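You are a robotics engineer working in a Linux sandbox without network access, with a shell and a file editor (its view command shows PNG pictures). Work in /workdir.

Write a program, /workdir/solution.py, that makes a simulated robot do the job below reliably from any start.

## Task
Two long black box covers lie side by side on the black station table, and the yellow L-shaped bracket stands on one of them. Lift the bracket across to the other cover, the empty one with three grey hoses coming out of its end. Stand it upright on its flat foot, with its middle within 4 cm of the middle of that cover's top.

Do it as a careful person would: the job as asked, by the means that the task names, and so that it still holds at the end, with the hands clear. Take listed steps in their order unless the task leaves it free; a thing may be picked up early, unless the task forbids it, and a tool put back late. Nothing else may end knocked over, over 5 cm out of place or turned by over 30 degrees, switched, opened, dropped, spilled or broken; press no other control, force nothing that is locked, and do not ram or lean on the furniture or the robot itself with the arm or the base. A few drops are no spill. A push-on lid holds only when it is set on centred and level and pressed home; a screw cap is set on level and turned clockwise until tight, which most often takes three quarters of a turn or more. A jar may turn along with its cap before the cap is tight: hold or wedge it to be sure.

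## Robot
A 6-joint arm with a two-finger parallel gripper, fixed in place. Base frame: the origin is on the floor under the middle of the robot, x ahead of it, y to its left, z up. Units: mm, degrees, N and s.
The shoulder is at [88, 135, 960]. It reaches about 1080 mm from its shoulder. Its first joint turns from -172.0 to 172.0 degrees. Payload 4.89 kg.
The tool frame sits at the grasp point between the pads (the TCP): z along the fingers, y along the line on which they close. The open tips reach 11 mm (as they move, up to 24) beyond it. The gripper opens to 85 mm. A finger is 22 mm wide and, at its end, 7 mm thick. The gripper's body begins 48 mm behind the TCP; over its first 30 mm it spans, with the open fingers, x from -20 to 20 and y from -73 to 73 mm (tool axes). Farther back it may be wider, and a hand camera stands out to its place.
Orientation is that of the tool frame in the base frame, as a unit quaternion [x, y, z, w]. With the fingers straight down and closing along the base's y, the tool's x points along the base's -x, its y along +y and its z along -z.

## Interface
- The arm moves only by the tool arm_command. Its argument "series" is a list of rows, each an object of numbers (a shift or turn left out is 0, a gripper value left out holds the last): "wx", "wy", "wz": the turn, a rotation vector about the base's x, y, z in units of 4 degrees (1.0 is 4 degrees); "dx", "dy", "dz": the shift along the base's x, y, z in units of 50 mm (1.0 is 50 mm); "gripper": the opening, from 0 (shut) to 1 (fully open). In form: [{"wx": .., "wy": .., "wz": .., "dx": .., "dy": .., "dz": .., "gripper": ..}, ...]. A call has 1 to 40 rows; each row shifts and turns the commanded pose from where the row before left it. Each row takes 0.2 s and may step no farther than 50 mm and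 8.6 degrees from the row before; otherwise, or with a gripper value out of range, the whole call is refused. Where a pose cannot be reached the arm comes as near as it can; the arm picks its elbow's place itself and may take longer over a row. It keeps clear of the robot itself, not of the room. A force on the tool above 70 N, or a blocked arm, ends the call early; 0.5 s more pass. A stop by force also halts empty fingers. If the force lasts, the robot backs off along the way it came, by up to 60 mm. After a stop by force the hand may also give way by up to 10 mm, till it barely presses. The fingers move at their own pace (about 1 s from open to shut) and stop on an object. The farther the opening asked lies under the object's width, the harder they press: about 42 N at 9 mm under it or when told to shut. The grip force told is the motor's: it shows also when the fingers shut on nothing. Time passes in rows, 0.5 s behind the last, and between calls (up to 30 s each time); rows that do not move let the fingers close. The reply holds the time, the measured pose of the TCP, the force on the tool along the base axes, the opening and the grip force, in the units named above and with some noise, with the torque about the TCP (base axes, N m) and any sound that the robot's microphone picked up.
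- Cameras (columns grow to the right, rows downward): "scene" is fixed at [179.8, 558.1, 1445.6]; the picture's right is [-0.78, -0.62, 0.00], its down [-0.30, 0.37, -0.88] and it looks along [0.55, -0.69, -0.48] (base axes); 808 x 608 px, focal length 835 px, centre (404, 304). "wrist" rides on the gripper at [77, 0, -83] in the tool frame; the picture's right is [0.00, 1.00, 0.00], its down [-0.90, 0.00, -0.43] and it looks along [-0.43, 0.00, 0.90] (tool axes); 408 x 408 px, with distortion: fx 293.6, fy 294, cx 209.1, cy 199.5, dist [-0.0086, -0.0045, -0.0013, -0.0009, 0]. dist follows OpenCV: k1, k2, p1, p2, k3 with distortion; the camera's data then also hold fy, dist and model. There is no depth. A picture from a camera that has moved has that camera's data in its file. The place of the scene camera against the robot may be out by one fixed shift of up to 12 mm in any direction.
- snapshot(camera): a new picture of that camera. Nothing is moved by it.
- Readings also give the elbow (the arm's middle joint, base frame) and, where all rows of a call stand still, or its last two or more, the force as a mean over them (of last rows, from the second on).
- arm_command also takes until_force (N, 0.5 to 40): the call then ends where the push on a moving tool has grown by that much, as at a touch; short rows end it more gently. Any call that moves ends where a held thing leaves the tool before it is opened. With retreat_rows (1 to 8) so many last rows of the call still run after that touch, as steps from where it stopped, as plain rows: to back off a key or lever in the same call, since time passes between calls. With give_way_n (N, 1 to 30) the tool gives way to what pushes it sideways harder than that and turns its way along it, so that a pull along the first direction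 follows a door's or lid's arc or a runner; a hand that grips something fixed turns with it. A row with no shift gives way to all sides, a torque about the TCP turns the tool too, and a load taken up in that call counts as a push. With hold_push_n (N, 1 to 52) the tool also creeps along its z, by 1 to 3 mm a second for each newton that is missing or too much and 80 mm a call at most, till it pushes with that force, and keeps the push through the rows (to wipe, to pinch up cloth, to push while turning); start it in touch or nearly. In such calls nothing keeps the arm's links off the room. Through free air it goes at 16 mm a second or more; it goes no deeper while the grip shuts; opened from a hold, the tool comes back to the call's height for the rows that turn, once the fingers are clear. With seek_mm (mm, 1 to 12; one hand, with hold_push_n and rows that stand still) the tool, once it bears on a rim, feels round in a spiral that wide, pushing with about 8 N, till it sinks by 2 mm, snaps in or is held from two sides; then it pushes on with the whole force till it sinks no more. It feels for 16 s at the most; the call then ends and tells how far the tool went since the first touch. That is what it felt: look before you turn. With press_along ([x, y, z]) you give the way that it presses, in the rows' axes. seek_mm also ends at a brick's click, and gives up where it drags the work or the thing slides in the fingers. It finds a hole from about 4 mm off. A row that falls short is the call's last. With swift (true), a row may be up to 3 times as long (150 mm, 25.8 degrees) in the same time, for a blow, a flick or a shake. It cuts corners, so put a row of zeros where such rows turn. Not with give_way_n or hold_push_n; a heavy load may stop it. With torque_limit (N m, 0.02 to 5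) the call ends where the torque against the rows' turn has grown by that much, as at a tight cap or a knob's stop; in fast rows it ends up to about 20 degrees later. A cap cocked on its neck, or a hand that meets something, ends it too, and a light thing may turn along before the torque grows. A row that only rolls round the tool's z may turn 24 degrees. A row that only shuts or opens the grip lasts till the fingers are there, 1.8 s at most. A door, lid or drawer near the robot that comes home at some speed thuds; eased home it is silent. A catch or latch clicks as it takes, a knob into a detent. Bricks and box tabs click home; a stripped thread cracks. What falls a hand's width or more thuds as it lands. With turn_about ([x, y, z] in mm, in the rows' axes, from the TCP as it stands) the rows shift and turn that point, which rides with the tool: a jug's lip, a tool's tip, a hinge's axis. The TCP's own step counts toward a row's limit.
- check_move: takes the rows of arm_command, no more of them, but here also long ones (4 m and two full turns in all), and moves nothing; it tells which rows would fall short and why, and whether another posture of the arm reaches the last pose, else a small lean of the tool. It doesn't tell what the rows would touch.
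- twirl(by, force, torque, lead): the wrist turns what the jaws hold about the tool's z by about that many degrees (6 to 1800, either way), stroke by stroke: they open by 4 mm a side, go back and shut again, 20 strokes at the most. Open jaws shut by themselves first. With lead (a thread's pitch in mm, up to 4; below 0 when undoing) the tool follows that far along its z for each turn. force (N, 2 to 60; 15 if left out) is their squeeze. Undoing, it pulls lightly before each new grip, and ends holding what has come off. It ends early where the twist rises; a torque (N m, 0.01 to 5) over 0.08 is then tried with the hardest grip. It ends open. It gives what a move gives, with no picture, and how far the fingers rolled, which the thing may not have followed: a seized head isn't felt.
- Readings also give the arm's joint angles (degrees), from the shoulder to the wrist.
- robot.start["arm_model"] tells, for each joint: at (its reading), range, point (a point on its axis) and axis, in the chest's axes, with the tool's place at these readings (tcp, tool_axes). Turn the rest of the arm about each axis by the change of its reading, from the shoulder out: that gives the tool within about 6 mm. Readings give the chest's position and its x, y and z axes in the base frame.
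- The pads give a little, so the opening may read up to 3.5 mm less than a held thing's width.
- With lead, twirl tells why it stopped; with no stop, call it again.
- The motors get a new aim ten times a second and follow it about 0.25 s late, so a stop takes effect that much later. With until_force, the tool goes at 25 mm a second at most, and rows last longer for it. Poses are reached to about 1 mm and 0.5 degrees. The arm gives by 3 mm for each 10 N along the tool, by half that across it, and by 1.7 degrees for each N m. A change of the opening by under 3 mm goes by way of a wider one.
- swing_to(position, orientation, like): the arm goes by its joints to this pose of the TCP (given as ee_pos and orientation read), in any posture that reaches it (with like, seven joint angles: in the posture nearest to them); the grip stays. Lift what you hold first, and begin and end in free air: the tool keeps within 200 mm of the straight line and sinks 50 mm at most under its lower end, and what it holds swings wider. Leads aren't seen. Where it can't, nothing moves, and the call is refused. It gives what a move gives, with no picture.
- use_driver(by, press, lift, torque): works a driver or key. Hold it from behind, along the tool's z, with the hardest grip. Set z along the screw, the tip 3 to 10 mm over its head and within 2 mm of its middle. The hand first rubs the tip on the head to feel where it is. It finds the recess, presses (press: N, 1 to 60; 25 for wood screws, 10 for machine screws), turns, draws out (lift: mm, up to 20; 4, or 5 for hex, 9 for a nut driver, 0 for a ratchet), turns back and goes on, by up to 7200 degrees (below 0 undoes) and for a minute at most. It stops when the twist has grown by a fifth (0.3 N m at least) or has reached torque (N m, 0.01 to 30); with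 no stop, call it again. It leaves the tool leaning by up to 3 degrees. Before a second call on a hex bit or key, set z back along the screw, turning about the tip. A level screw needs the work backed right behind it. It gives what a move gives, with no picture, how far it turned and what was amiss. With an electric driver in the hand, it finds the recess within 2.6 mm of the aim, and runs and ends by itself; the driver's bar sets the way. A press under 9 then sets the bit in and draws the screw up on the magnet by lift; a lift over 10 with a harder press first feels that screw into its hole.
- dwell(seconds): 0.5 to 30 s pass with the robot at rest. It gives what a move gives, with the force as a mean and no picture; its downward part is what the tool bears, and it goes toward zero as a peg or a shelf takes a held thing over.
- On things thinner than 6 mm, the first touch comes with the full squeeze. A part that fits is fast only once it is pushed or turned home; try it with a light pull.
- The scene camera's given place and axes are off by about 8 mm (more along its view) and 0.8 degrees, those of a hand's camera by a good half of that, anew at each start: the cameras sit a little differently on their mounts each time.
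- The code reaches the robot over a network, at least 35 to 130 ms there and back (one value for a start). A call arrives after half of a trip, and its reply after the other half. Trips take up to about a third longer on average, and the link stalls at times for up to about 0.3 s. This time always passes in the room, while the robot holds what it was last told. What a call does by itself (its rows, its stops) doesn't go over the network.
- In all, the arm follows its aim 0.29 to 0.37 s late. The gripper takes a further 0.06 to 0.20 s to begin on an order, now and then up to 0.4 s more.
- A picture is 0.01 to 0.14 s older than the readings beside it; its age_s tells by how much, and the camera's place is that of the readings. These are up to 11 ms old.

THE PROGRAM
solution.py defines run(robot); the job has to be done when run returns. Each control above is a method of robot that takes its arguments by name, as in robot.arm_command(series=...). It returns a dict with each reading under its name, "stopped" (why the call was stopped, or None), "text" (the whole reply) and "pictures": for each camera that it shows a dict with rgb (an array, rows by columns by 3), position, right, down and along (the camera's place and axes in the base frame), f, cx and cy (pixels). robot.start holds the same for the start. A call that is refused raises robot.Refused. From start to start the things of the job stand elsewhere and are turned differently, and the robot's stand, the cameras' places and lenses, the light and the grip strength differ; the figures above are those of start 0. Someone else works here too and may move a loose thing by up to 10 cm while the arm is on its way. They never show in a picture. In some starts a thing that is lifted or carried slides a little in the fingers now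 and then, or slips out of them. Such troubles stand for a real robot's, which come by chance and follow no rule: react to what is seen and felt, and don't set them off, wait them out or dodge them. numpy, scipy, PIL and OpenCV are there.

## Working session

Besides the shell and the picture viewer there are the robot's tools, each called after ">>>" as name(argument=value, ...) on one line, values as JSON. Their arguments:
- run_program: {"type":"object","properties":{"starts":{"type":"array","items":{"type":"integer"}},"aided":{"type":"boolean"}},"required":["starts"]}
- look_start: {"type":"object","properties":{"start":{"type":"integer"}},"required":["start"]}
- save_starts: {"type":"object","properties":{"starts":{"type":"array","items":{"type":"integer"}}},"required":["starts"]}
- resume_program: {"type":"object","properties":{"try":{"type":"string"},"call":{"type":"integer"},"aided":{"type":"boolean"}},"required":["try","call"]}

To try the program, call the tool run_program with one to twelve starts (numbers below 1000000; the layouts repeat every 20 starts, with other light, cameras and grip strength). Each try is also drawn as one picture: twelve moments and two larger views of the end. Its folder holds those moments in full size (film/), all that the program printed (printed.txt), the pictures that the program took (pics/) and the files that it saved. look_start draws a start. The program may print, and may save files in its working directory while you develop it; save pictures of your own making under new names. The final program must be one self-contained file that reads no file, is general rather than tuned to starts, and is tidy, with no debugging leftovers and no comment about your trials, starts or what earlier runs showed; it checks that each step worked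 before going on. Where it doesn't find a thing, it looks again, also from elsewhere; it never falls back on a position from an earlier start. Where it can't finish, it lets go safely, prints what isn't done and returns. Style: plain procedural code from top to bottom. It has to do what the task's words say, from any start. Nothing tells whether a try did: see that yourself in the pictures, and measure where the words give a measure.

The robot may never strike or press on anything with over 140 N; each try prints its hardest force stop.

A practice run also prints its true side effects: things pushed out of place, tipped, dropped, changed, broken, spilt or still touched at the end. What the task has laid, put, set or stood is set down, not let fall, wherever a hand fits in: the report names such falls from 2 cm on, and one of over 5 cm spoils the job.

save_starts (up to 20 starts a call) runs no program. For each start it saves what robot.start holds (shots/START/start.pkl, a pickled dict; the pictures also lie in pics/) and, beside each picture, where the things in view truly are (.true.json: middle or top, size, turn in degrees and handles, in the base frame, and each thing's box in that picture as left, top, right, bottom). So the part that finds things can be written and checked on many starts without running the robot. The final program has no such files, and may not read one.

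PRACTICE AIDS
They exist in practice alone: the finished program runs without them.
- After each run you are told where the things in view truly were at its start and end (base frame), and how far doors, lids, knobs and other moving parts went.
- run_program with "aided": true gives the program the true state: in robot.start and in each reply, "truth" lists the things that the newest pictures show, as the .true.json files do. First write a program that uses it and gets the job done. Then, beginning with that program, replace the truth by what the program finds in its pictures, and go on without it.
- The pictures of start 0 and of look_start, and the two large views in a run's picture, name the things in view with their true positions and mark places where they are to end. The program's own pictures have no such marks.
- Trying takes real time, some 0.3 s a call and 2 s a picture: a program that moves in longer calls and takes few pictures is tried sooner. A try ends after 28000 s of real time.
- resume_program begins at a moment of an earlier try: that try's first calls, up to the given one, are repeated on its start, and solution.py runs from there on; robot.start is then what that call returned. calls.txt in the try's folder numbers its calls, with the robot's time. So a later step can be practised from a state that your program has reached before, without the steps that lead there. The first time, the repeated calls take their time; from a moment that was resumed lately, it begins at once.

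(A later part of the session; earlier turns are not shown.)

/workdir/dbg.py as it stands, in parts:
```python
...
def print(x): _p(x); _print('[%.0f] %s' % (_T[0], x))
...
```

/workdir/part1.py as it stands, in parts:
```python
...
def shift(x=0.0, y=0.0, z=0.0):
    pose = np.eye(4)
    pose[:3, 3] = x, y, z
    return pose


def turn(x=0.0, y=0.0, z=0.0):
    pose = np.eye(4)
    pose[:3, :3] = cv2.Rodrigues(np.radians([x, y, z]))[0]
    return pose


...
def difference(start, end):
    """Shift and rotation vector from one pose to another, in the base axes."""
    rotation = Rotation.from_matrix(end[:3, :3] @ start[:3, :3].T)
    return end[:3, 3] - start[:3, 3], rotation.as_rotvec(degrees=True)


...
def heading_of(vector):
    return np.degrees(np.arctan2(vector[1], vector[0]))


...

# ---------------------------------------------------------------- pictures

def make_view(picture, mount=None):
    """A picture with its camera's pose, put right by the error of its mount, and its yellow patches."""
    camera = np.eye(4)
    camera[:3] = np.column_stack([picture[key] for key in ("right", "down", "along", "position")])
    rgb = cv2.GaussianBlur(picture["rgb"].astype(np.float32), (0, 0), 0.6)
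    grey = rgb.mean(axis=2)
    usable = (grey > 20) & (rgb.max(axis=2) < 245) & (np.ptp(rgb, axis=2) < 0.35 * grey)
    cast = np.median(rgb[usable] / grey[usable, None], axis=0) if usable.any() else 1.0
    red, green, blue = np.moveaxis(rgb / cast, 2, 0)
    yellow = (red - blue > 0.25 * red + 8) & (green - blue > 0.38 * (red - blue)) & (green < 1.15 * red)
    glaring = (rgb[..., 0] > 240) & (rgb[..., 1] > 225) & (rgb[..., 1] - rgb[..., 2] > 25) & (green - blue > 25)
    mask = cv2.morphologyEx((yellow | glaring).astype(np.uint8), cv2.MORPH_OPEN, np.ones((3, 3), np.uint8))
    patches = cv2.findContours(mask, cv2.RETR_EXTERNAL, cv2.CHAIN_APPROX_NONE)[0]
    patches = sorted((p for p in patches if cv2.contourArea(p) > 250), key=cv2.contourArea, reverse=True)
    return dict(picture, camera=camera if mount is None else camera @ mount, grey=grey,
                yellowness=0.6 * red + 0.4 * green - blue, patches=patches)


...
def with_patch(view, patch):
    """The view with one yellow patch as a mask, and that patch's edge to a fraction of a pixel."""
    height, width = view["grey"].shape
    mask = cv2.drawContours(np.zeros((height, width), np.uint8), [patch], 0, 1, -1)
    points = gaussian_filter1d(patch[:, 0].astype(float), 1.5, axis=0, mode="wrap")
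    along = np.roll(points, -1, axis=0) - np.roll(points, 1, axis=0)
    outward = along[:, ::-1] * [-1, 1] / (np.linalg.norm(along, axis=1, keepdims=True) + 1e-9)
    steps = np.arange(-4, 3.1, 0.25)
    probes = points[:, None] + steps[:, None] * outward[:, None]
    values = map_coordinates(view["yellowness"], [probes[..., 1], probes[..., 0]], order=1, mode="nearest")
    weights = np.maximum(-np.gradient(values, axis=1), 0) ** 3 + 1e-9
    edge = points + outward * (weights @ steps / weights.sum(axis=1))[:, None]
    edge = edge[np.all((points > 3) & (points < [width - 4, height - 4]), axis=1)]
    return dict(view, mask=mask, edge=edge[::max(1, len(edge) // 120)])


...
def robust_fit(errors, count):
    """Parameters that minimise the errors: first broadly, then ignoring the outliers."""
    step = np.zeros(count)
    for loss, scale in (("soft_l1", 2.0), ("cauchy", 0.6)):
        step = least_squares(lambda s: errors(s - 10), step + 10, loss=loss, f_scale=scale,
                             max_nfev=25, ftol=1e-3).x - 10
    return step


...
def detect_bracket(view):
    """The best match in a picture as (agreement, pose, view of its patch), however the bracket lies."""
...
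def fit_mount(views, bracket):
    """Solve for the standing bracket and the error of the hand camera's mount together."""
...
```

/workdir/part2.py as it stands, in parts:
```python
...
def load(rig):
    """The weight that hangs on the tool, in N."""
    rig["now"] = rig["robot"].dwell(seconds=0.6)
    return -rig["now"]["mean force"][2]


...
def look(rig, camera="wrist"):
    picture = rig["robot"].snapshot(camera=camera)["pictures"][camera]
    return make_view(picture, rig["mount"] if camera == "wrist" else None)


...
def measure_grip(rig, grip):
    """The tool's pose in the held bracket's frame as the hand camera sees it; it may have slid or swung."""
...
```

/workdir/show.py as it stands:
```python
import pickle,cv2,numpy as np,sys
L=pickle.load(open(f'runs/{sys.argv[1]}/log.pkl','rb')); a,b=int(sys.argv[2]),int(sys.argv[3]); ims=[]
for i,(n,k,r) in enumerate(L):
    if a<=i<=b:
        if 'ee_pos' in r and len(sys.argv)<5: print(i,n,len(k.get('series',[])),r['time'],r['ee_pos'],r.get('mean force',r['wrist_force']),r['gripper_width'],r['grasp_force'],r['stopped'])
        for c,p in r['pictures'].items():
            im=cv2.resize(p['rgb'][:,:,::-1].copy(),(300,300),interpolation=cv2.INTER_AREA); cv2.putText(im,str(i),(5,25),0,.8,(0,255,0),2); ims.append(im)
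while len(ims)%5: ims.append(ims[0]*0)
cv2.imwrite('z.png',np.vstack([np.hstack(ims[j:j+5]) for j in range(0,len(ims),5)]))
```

```bash
cd /workdir; cut -c1-190 runs/004_start6/dbg.txt; for i in 3 7 8 9 10 11 12; do echo == $i; grep -E "fit_mount|fit_near|plan_tr|measure|#" runs/004_start$i/dbg.txt | cut -c1-170; done; python3 show.py 004_start6 0 100 q; cat > fallshort.py <<'E'
import pickle,sys
L=pickle.load(open(f'runs/{sys.argv[1]}/log.pkl','rb'))
for i,(n,k,r) in enumerate(L):
    if n=='check_move': print(i,len(k['series']),r['text'][:170])
E
python3 fallshort.py 004_start3
```

```text
  [0.0] detect_bracket -> (0.97, P[637.9  61.7 868.5][19.   0.1 -0.1], .)
  [5.0] detect_bracket -> (0.98, P[648.8  60.4 884.2][19.5  0.1  0.1], .)
  [10.2] detect_bracket -> (0.96, P[651.   60.2 886.1][19.2  0.1  0. ], .)
  [13.8] detect_bracket -> (0.97, P[649.2  59.  885. ][19.2  0.1  0.1], .)
  [13.8] fit_mount -> (0.95, P[650.1  59.7 881.5][19.2  0.  -0. ], P[ 1.3 -2.4  3.2][ 0.1 -0.1 -0.3])
  [13.8] detect_covers -> (P[1042.1  -38.3  881.5][0. 0. 0.], P[660.1 -40.3 881.5][0. 0. 0.])
  [18.9] detect_covers -> (P[1043.1  -30.3  881.5][0. 0. 0.])
  [22.6] detect_covers -> (P[658.1 -32.3 881.5][0. 0. 0.])
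  [22.6] plan_transfer -> (P[-3.4 31.  59.4][180.  25. 180.], P[1043.1  -30.3  881.5][0. 0. 0.])
  [28.3] fit_near -> (0.98, P[650.6  59.9 881.1][19.2  0.2  0.3])
  [31.2] #28 arm_command stopped in row 10: the force on the tool changed by as much as was asked; the commanded po [613.7, 78.2, 999.3] w=52.4 F=[-0.6, 1.0, 1.0] {}
  [31.2] fit_near -> (0.91, P[662.   31.5 880.8][18.6  0.1  0. ])
The fingers did not get round the bracket; looking again.
  [35.1] pick -> False
  [35.1] detect_bracket -> (0.91, P[662.4  31.3 879.5][18.4  0.   0.1], .)
  [35.1] plan_transfer -> (P[-3.4 31.  59.4][180.  25. 180.], P[1043.1  -30.3  881.5][0. 0. 0.])
  [39.5] fit_near -> (0.98, P[661.9  31.7 881. ][18.6  0.3  0.3])
  [44.8] fit_near -> (0.87, P[662.   32.  881.1][18.6 -0.1  0.1])
  [46.9] pick -> True
  [50.1] load -> 6.25
  [50.1] fit_near -> (0.86, P[661.8  32.8 925.6][18.5  0.1  0.4])
  [50.1] measure_grip -> P[-3.8 30.7 60.3][179.9  24.6 179.9]
  [54.6] fit_near -> (0.88, P[1042.9  -31.2  926. ][ 0.5 -0.1 -0.1])
  [54.6] measure_grip -> P[-3.8 31.  59.9][179.9  24.7 180. ]
  [59.2] #53 arm_command stopped in row 8: the force on the tool changed by as much as was asked; the commanded pos [1039.3, 0.1, 942.0] w=20.4 F=[0.4, 0.3, -4.7] {}
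  [60.4] load -> 5.17
  [63.0] load -> -0.14
  [63.0] set_down -> True
  [64.1] load -> -0.20
  [69.7] detect_bracket -> (0.98, P[1042.6  -30.8  880.4][-0.6 -0.   0.1], .)
Done: the bracket stands 1 mm from the middle of the other cover.
== 3
  [11.7] fit_mount -> (0.90, P[667.  135.5 880.5][113.9   0.    0. ], P[ 1.2  2.7 12.2][ 0.1 -0.  -0.1])
  [20.1] plan_transfer -> (P[ 3.4 31.  59.4][  0.  25. 180.], P[1044.    19.5  880.5][180.   0.   0.])
  [27.0] fit_near -> (0.99, P[667.2 135.5 881.2][114.   -0.3   0.1])
  [32.2] fit_near -> (0.85, P[667.5 135.3 881.1][114.   -0.    0.3])
  [37.2] fit_near -> (0.80, P[665.5 133.2 928.6][113.8   5.8   1.8])
  [37.2] measure_grip -> P[-1.6 31.2 56.4][ -0.   19.  178.6]
  [42.4] fit_near -> (0.85, P[1043.7   21.9  920.8][-179.9   -0.2   -0.3])
  [42.4] measure_grip -> P[ 3.9 31.4 60.4][  -0.3   25.3 -179.8]
  [46.5] #46 arm_command stopped in row 8: the force on the tool changed by as much as was asked; the commanded pos [1041.3, -12.9, 941.5] w=20.7 F=[-0.9, 1.0, -4.9] {}
== 7
  [11.8] fit_mount -> (0.91, P[645.1  95.9 877.4][-121.9   -0.     0. ], P[4.8 0.4 5.7][-0.9  0.3  0.5])
  [20.0] plan_transfer -> (P[ 3.4 31.  59.4][  0.  25. 180.], P[1047.   -31.6  877.4][-178.    0.    0.])
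  [26.1] fit_near -> (0.98, P[646.6  98.5 879.2][-122.2   -1.1    0.6])
  [31.7] fit_near -> (0.63, P[648.4  97.5 884. ][-125.1    3.     0.1])
  [36.6] fit_near -> (0.98, P[646.4  99.7 925.8][-122.2   -0.8    0.5])
  [36.6] measure_grip -> P[ 3.7 30.8 57.8][   0.1   24.3 -179.9]
  [41.2] fit_near -> (0.95, P[1049.4  -32.3  923.2][-177.6    0.8    0.2])
  [41.2] measure_grip -> P[ 4.3 31.5 57.9][   0.    24.3 -180. ]
  [45.1] #44 arm_command stopped in row 7: the force on the tool changed by as much as was asked; the commanded pos [1042.6, -62.5, 938.7] w=21.6 F=[-0.7, 0.1, -4.8] {}
== 8
  [12.4] fit_mount -> (0.97, P[595.8  87.8 878.9][27.6  0.  -0. ], P[ 3.4 -1.6  8.7][-0.1 -0.1  0.1])
  [21.2] plan_transfer -> (P[-0.7 31.  54.7][180.  15. 180.], P[993.8 -30.2 878.9][0. 0. 0.])
  [26.3] fit_near -> (0.98, P[597.   88.3 879. ][27.5 -0.2  0.1])
  [31.6] fit_near -> (0.89, P[597.   87.9 879. ][27.5  0.1  0. ])
  [37.0] fit_near -> (0.95, P[596.4  87.6 921.3][27.4  0.4  0.6])
  [37.0] measure_grip -> P[ 0.6 30.8 56.6][ 180.    15.6 -179.8]
  [41.9] fit_near -> (0.94, P[992.1 -29.2 920.8][0.3 0.7 0.2])
  [41.9] measure_grip -> P[ 0.5 31.1 56. ][ 179.9   15.9 -179.5]
  [46.2] #36 arm_command stopped in row 8: the force on the tool changed by as much as was asked; the commanded pos [995.3, 0.4, 935.8] w=21.3 F=[-1.7, -0.2, 0.3] {}
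== 9
  [12.2] fit_mount -> (0.94, P[657.8 120.6 879.1][141.7  -0.    0. ], P[  5.4   3.7 -14.9][ 1.2 -0.1 -0.2])
  [20.8] plan_transfer -> (P[ 3.4 31.  59.4][  0.  25. 180.], P[1046.3  -31.8  879.1][178.   0.   0.])
  [27.1] fit_near -> (0.98, P[658.7 120.2 880.3][142.1  -0.5  -0.5])
  [32.4] fit_near -> (0.76, P[659.1 120.3 880.6][141.8   0.2  -0.5])
  [37.7] fit_near -> (0.79, P[658.  120.4 925.1][141.5  -0.1  -0.4])
  [37.7] measure_grip -> P[ 2.4 31.1 58.7][   0.5   24.8 -179.7]
  [43.0] fit_near -> (0.80, P[1046.9  -31.2  925.3][177.1   0.3  -0.7])
  [43.0] measure_grip -> P[ 2.2 30.3 59.5][   0.8   24.6 -179.5]
  [47.7] #45 arm_command stopped in row 8: the force on the tool changed by as much as was asked; the commanded pos [1043.1, -63.3, 939.3] w=21.5 F=[-0.4, 0.5, -4.3] {}
== 10
  [13.0] fit_mount -> (0.91, P[635.1 102.4 881.5][-71.9   0.   -0. ], P[ 3.4  1.4 -2.8][ 0.8 -0.3  0.3])
  [21.9] plan_transfer -> (P[-0.7 31.  54.7][180.  15. 180.], P[995.1 -28.6 881.5][0. 0. 0.])
  [28.5] fit_near -> (0.90, P[593.4 102.2 881.1][-74.2   0.2  -0.1])
  [28.5] plan_transfer -> (P[-0.7 31.  54.7][180.  15. 180.], P[995.1 -28.6 881.5][0. 0. 0.])
  [33.0] fit_near -> (0.92, P[594.2 101.8 881.6][-74.2   0.8  -0.1])
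  [38.6] fit_near -> (0.75, P[594.5 102.4 883.6][-74.1  -1.3   0.2])
  [44.2] fit_near -> (0.79, P[595.8 103.9 928.2][-75.1  -0.3  -0.1])
  [44.2] measure_grip -> P[ 0.7 29.  53.7][-179.3   13.6  179.7]
  [49.1] fit_near -> (0.87, P[995.5 -27.7 927.9][-0.9 -0.9 -0.2])
  [49.1] measure_grip -> P[-1.6 28.6 53.6][-179.1   14.1 -180. ]
  [53.6] #45 arm_command stopped in row 7: the force on the tool changed by as much as was asked; the commanded pos [993.6, 0.5, 936.2] w=20.9 F=[0.5, -0.2, -4.2] {}
== 11
  [12.3] fit_mount -> (0.95, P[642.8 136.5 880.5][-87.3  -0.    0. ], P[ 1.3  1.1 -6. ][ 0.3 -1.   0.6])
  [20.9] plan_transfer -> (P[ 0.7 31.  54.7][  0.  15. 180.], P[993.8 -31.5 880.5][180.   0.   0.])
  [28.2] fit_near -> (0.97, P[642.5 137.5 880.6][-87.4  -0.4   0.2])
  [33.8] fit_near -> (0.86, P[641.5 138.1 880.9][-87.6  -0.2   0.2])
  [39.4] fit_near -> (0.90, P[640.1 138.8 924.4][-87.8  -0.3   0.4])
  [39.4] measure_grip -> P[ 0.4 33.3 54.4][  0.7  15.1 179.7]
  [43.9] fit_near -> (0.89, P[994.  -30.7 927. ][179.2  -0.6   0.4])
  [43.9] measure_grip -> P[ 0.3 32.1 54.4][  0.7  15.2 179.7]
  [48.3] #38 arm_command stopped in row 7: the force on the tool changed by as much as was asked; the commanded pos [993.0, -63.2, 936.2] w=20.8 F=[0.4, 0.2, -3.3] {}
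== 12
  [12.9] fit_mount -> (0.96, P[331.5 419.6 879.8][46.6  0.  -0. ], P[ 0.7 -2.1 -6.3][ 0.5 -0.4  0. ])
  [21.8] plan_transfer -> (P[-0.7 31.  54.7][180.  15. 180.], P[691.1 645.1 879.8][46.  0.  0.])
  [27.0] fit_near -> (0.46, P[408.9 334.3 917.2][ 40.7 -22.2 -60.6])
  [27.0] plan_transfer -> (P[-0.7 31.  54.7][180.  15. 180.], P[691.1 645.1 879.8][46.  0.  0.])
  [31.5] fit_near -> (0.97, P[380.3 385.4 879.4][39.6 -0.3  0.2])
  [37.1] fit_near -> (0.77, P[380.5 385.  880.3][39.9 -0.4  0. ])
  [42.9] fit_near -> (0.87, P[379.1 384.7 924.3][39.9  0.1  0.4])
  [42.9] measure_grip -> P[ 0.3 33.1 55.1][179.8  15.4 179.9]
  [47.8] fit_near -> (0.87, P[693.  642.6 924.1][45.7  0.3 -0.2])
  [47.8] measure_grip -> P[ 0.1 33.2 55.4][-180.    15.5 -179.9]
  [52.3] #41 arm_command stopped in row 8: the force on the tool changed by as much as was asked; the commanded pos [666.5, 667.9, 936.2] w=20.9 F=[-0.4, -0.8, -4.3] {}
2 2 every row is in reach
5 3 every row is in reach
8 2 every row is in reach
12 1 every row is in reach
15 1 every row is in reach
18 8 would fall short: row 6, 7, 8 (row 6: joint 3 at its end (1 is at the shoulder); short by 108.0 mm and 16.0 degrees; no clear posture reaches the last pose from here)
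19 4 every row is in reach
20 10 would fall short: row 8, 9, 10 (row 8: joint 3 at its end (1 is at the shoulder); short by 105.0 mm and 28.0 degrees; no clear posture reaches the last pose from here)
21 5 every row is in reach
22 8 would fall short: row 6, 7, 8 (row 6: joint 3 at its end (1 is at the shoulder); short by 179.0 mm and 27.0 degrees; no clear posture reaches the last pose from here)
23 4 every row is in reach
24 8 would fall short: row 6, 7, 8 (row 6: joint 3 at its end (1 is at the shoulder); short by 34.0 mm and 5.0 degrees; no clear posture reaches the last pose from here; it do
25 4 every row is in reach
26 10 would fall short: row 8, 9, 10 (row 8: joint 3 at its end (1 is at the shoulder); short by 35.0 mm and 10.0 degrees; no clear posture reaches the last pose from here; it 
27 5 every row is in reach
28 10 would fall short: row 7, 8, 9, 10 (row 7: joint 3 at its end (1 is at the shoulder); short by 24.0 mm and 6.0 degrees; no clear posture reaches the last pose from here)
29 5 every row is in reach
30 8 would fall short: row 5, 6, 7, 8 (row 5: joint 3 at its end (1 is at the shoulder); short by 5.0 mm and 1.0 degrees; no clear posture reaches the last pose from here)
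31 4 every row is in reach
32 8 every row is in reach
44 1 every row is in reach
```

View /workdir/z.png

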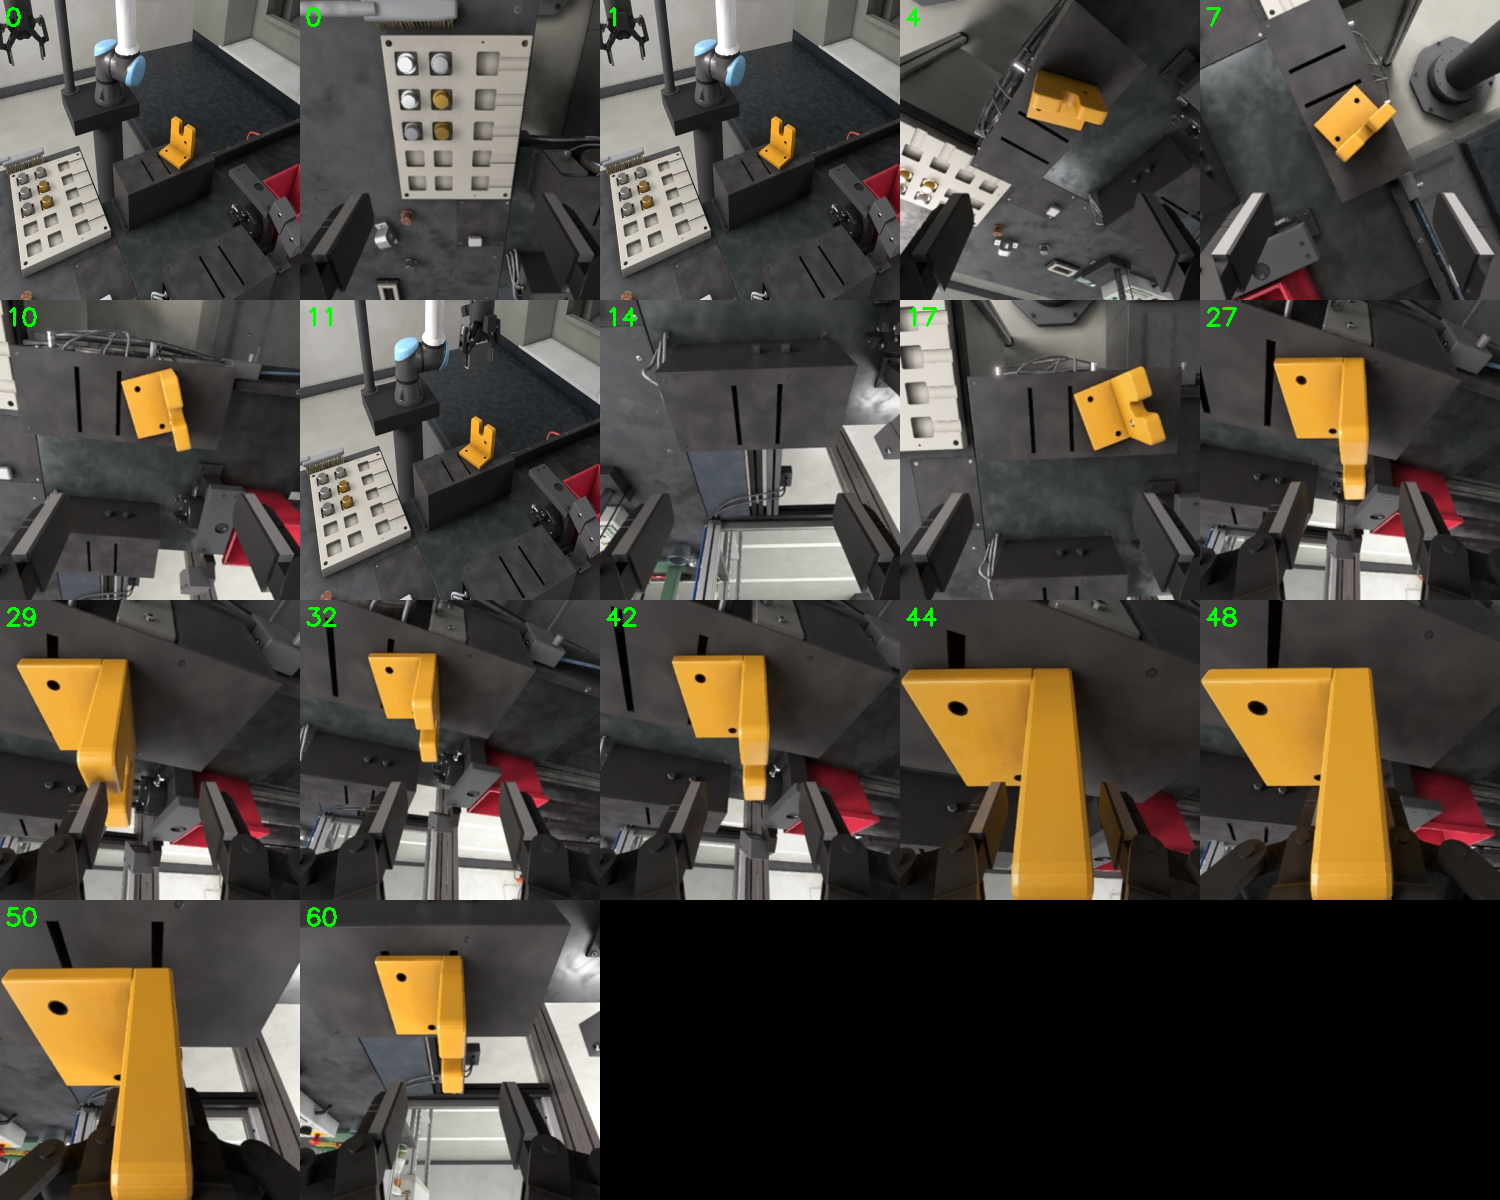

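```bash
cd /workdir; cat > masks.py <<'E'
import pickle,glob,sys
from part1 import *
np.set_printoptions(suppress=True,precision=1)
ims=[]
for d in sorted(glob.glob('runs/00[34]_start*')):
    L=pickle.load(open(d+'/log.pkl','rb'))
    for i,(n,k,r) in enumerate(L):
        if n=='snapshot' and 'wrist' in r['pictures']:
            v=make_view(r['pictures']['wrist'])
            if v['patches'] and cv2.contourArea(v['patches'][0])>22000 and d[5:] in sys.argv[1:]:
                s=with_patch(v,v['patches'][0]); im=v['rgb'][:,:,::-1].copy()
                cv2.drawContours(im,v['patches'],-1,(255,0,255),1)
                for p in s['edge']: cv2.circle(im,tuple(p.round().astype(int).tolist()),1,(0,255,0),-1)
                cv2.putText(im,d[5:]+' %d'%i,(5,25),0,.7,(0,255,0),2); ims.append(im)
while len(ims)%4: ims.append(ims[0]*0)
cv2.imwrite('z.png',np.vstack([np.hstack(ims[j:j+4]) for j in range(0,len(ims),4)]))
E
python3 masks.py 004_start3 004_start7 004_start9 004_start10
```

```text
(no output)
```

View /workdir/z.png

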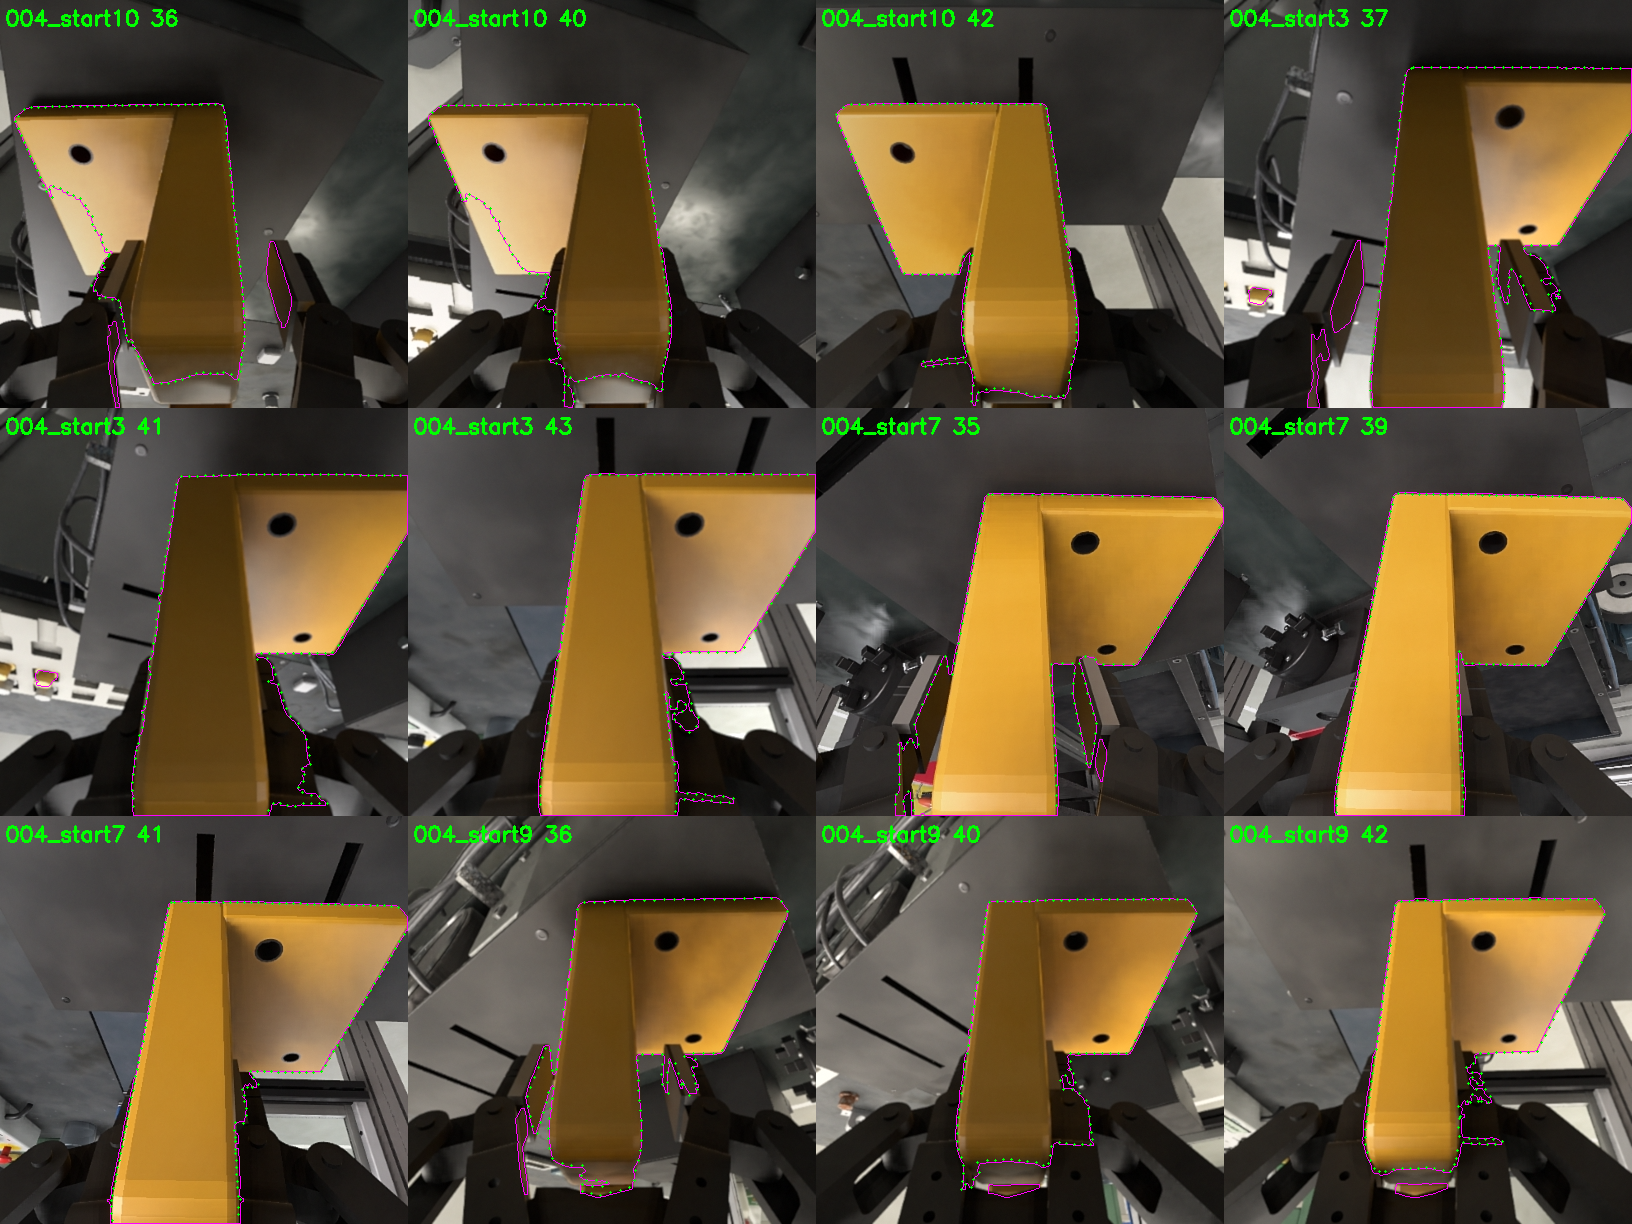

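```bash
cd /workdir; python3 - <<'E'
s=open('part1.py').read()
s=s.replace("(red - blue > 0.25 * red + 8)","(red - blue > 0.1 * red + 24)")
s=s.replace("""    edge = edge[np.all((points > 3) & (points < [width - 4, height - 4]), axis=1)]
""","""    contrast = values[:, :12].max(axis=1) - values[:, -6:].min(axis=1)
    sharp = contrast > 0.3 * np.percentile(contrast, 70)
    edge = edge[sharp & np.all((points > 3) & (points < [width - 4, height - 4]), axis=1)]
""")
s=s.replace('(("soft_l1", 2.0), ("cauchy", 0.6))','(3.0, 0.6)').replace("for loss, scale in","for scale in").replace("loss=loss",'loss="cauchy"')
open('part1.py','w').write(s)
E
cat > replay.py <<'E'
import pickle,sys,glob,numpy as np,re
from part1 import *
np.set_printoptions(suppress=True,precision=1,linewidth=200)
exec(open('part2.py').read())
def P(m):
    p,e=[np.array(x.split(),float) for x in m]; return shift(*p)@turn(z=e[0])@turn(y=e[1])@turn(x=e[2])
rng=np.random.default_rng(0)
for d in sorted(glob.glob('runs/00[34]_start*')):
    L=pickle.load(open(d+'/log.pkl','rb')); T=open(d+('/dbg.txt' if '004' in d else '/printed.txt')).read()
    pat=r'P\[(.*?)\]\[(.*?)\]'
    M=P(re.findall(pat,[l for l in T.split('\n') if 'fit_mount' in l][0])[1]); G=P(re.findall(pat,[l for l in T.split('\n') if 'plan_tr' in l][0])[0])
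    out=[];vs=[];B=None
    for i,(n,k,r) in enumerate(L[:56]):
        if 'ee_pos' in r: now=r
        if n=='snapshot' and 'wrist' in r['pictures']:
            if len(vs)<3:
                a,B,v=detect_bracket(make_view(r['pictures']['wrist'])); vs.append(v); out.append('%.2f'%a)
                if len(vs)==3: a,B,_=fit_mount(vs,B); out.append('| %.2f %s %.1f'%(a,B[:3,3],heading_of(B[:,0])))
            if now['grasp_force']>10 and now['gripper_width']>10:
                rig={'now':now}; v=make_view(r['pictures']['wrist'],M); look=lambda rig:v
                g=measure_grip(rig,G); o,w=difference(G,g); out.append('|| %.1f %.1f'%(np.linalg.norm(o),np.linalg.norm(w)))
                G2=shift(rng.uniform(-4,4),0,-rng.uniform(0,14))@G@turn(y=rng.uniform(-15,15))
                g=measure_grip(rig,G2); o,w=difference(G,g); out.append('(%.1f %.1f)'%(np.linalg.norm(o),np.linalg.norm(w)))
    print(d[5:],*out)
E
time OMP_NUM_THREADS=1 python3 replay.py; python3 masks.py 004_start3 004_start7 004_start9 004_start10
```

```text
003_start0 0.95 0.96 0.98 | 0.94 [569.  108.2 879.4] 102.0 || 1.9 0.3 (1.9 0.3) || 3.5 0.4 (3.5 0.4)
003_start1 0.93 0.97 0.98 | 0.90 [ 498.  -309.7  880.7] -92.3 || 2.9 0.6 (2.9 0.6) || 2.7 0.4 (2.7 0.4)
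003_start2 0.99 0.96 0.98 | 0.97 [630.5 127.3 881.6] 13.0 || 2.3 0.5 (2.3 0.5) || 2.4 0.4 (2.4 0.4)
003_start3 0.97 0.96 0.98 | 0.90 [667.1 135.4 880. ] 114.0 || 0.6 0.5 (0.6 0.5)
003_start4 0.98 0.97 0.98 | 0.96 [582.5  87.1 880.5] -85.8 || 0.5 0.6 (0.5 0.6) || 3.5 0.3 (3.5 0.3)
003_start5 0.97 0.98 0.98 | 0.96 [ 450.9 -312.3  879.5] -179.1 || 3.3 0.1 (3.3 0.1) || 3.7 0.3 (3.7 0.3)
004_start10 0.97 0.98 0.98 | 0.91 [635.1 102.4 881.6] -71.9 || 2.4 1.5 (2.4 1.5) || 2.7 1.3 (2.7 1.3)
004_start11 0.98 0.97 0.98 | 0.96 [642.8 136.6 880.6] -87.4 || 2.3 0.9 (2.3 0.9) || 1.1 0.9 (1.1 0.9)
004_start12 0.99 0.97 0.98 | 0.97 [331.5 419.6 879.9] 46.6 || 2.4 0.4 (2.4 0.4) || 2.5 0.4 (2.5 0.4)
004_start3 0.98 0.96 0.98 | 0.90 [667.  135.5 880.5] 114.0 || 1.3 0.3 (1.3 0.3) || 1.2 0.5 (1.2 0.5)
004_start6 0.98 0.96 0.97 | 0.96 [650.1  59.7 881.5] 19.2 || 1.0 0.4 (1.0 0.4) || 0.7 0.3 (0.7 0.3)
004_start7 0.98 0.97 0.98 | 0.91 [645.1  96.  877.5] -121.9 || 1.6 0.7 (1.6 0.7) || 1.9 0.6 (1.9 0.6)
004_start8 0.98 0.97 0.98 | 0.97 [595.8  87.8 879. ] 27.5 || 2.4 0.7 (2.4 0.7) || 2.2 0.8 (2.2 0.8)
004_start9 0.98 0.98 0.95 | 0.94 [657.8 120.5 879.1] 141.8 || 1.4 0.7 (1.4 0.7) || 1.2 0.7 (1.2 0.7)
real	0m17.244s
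user	0m16.867s
sys	0m0.175s
```

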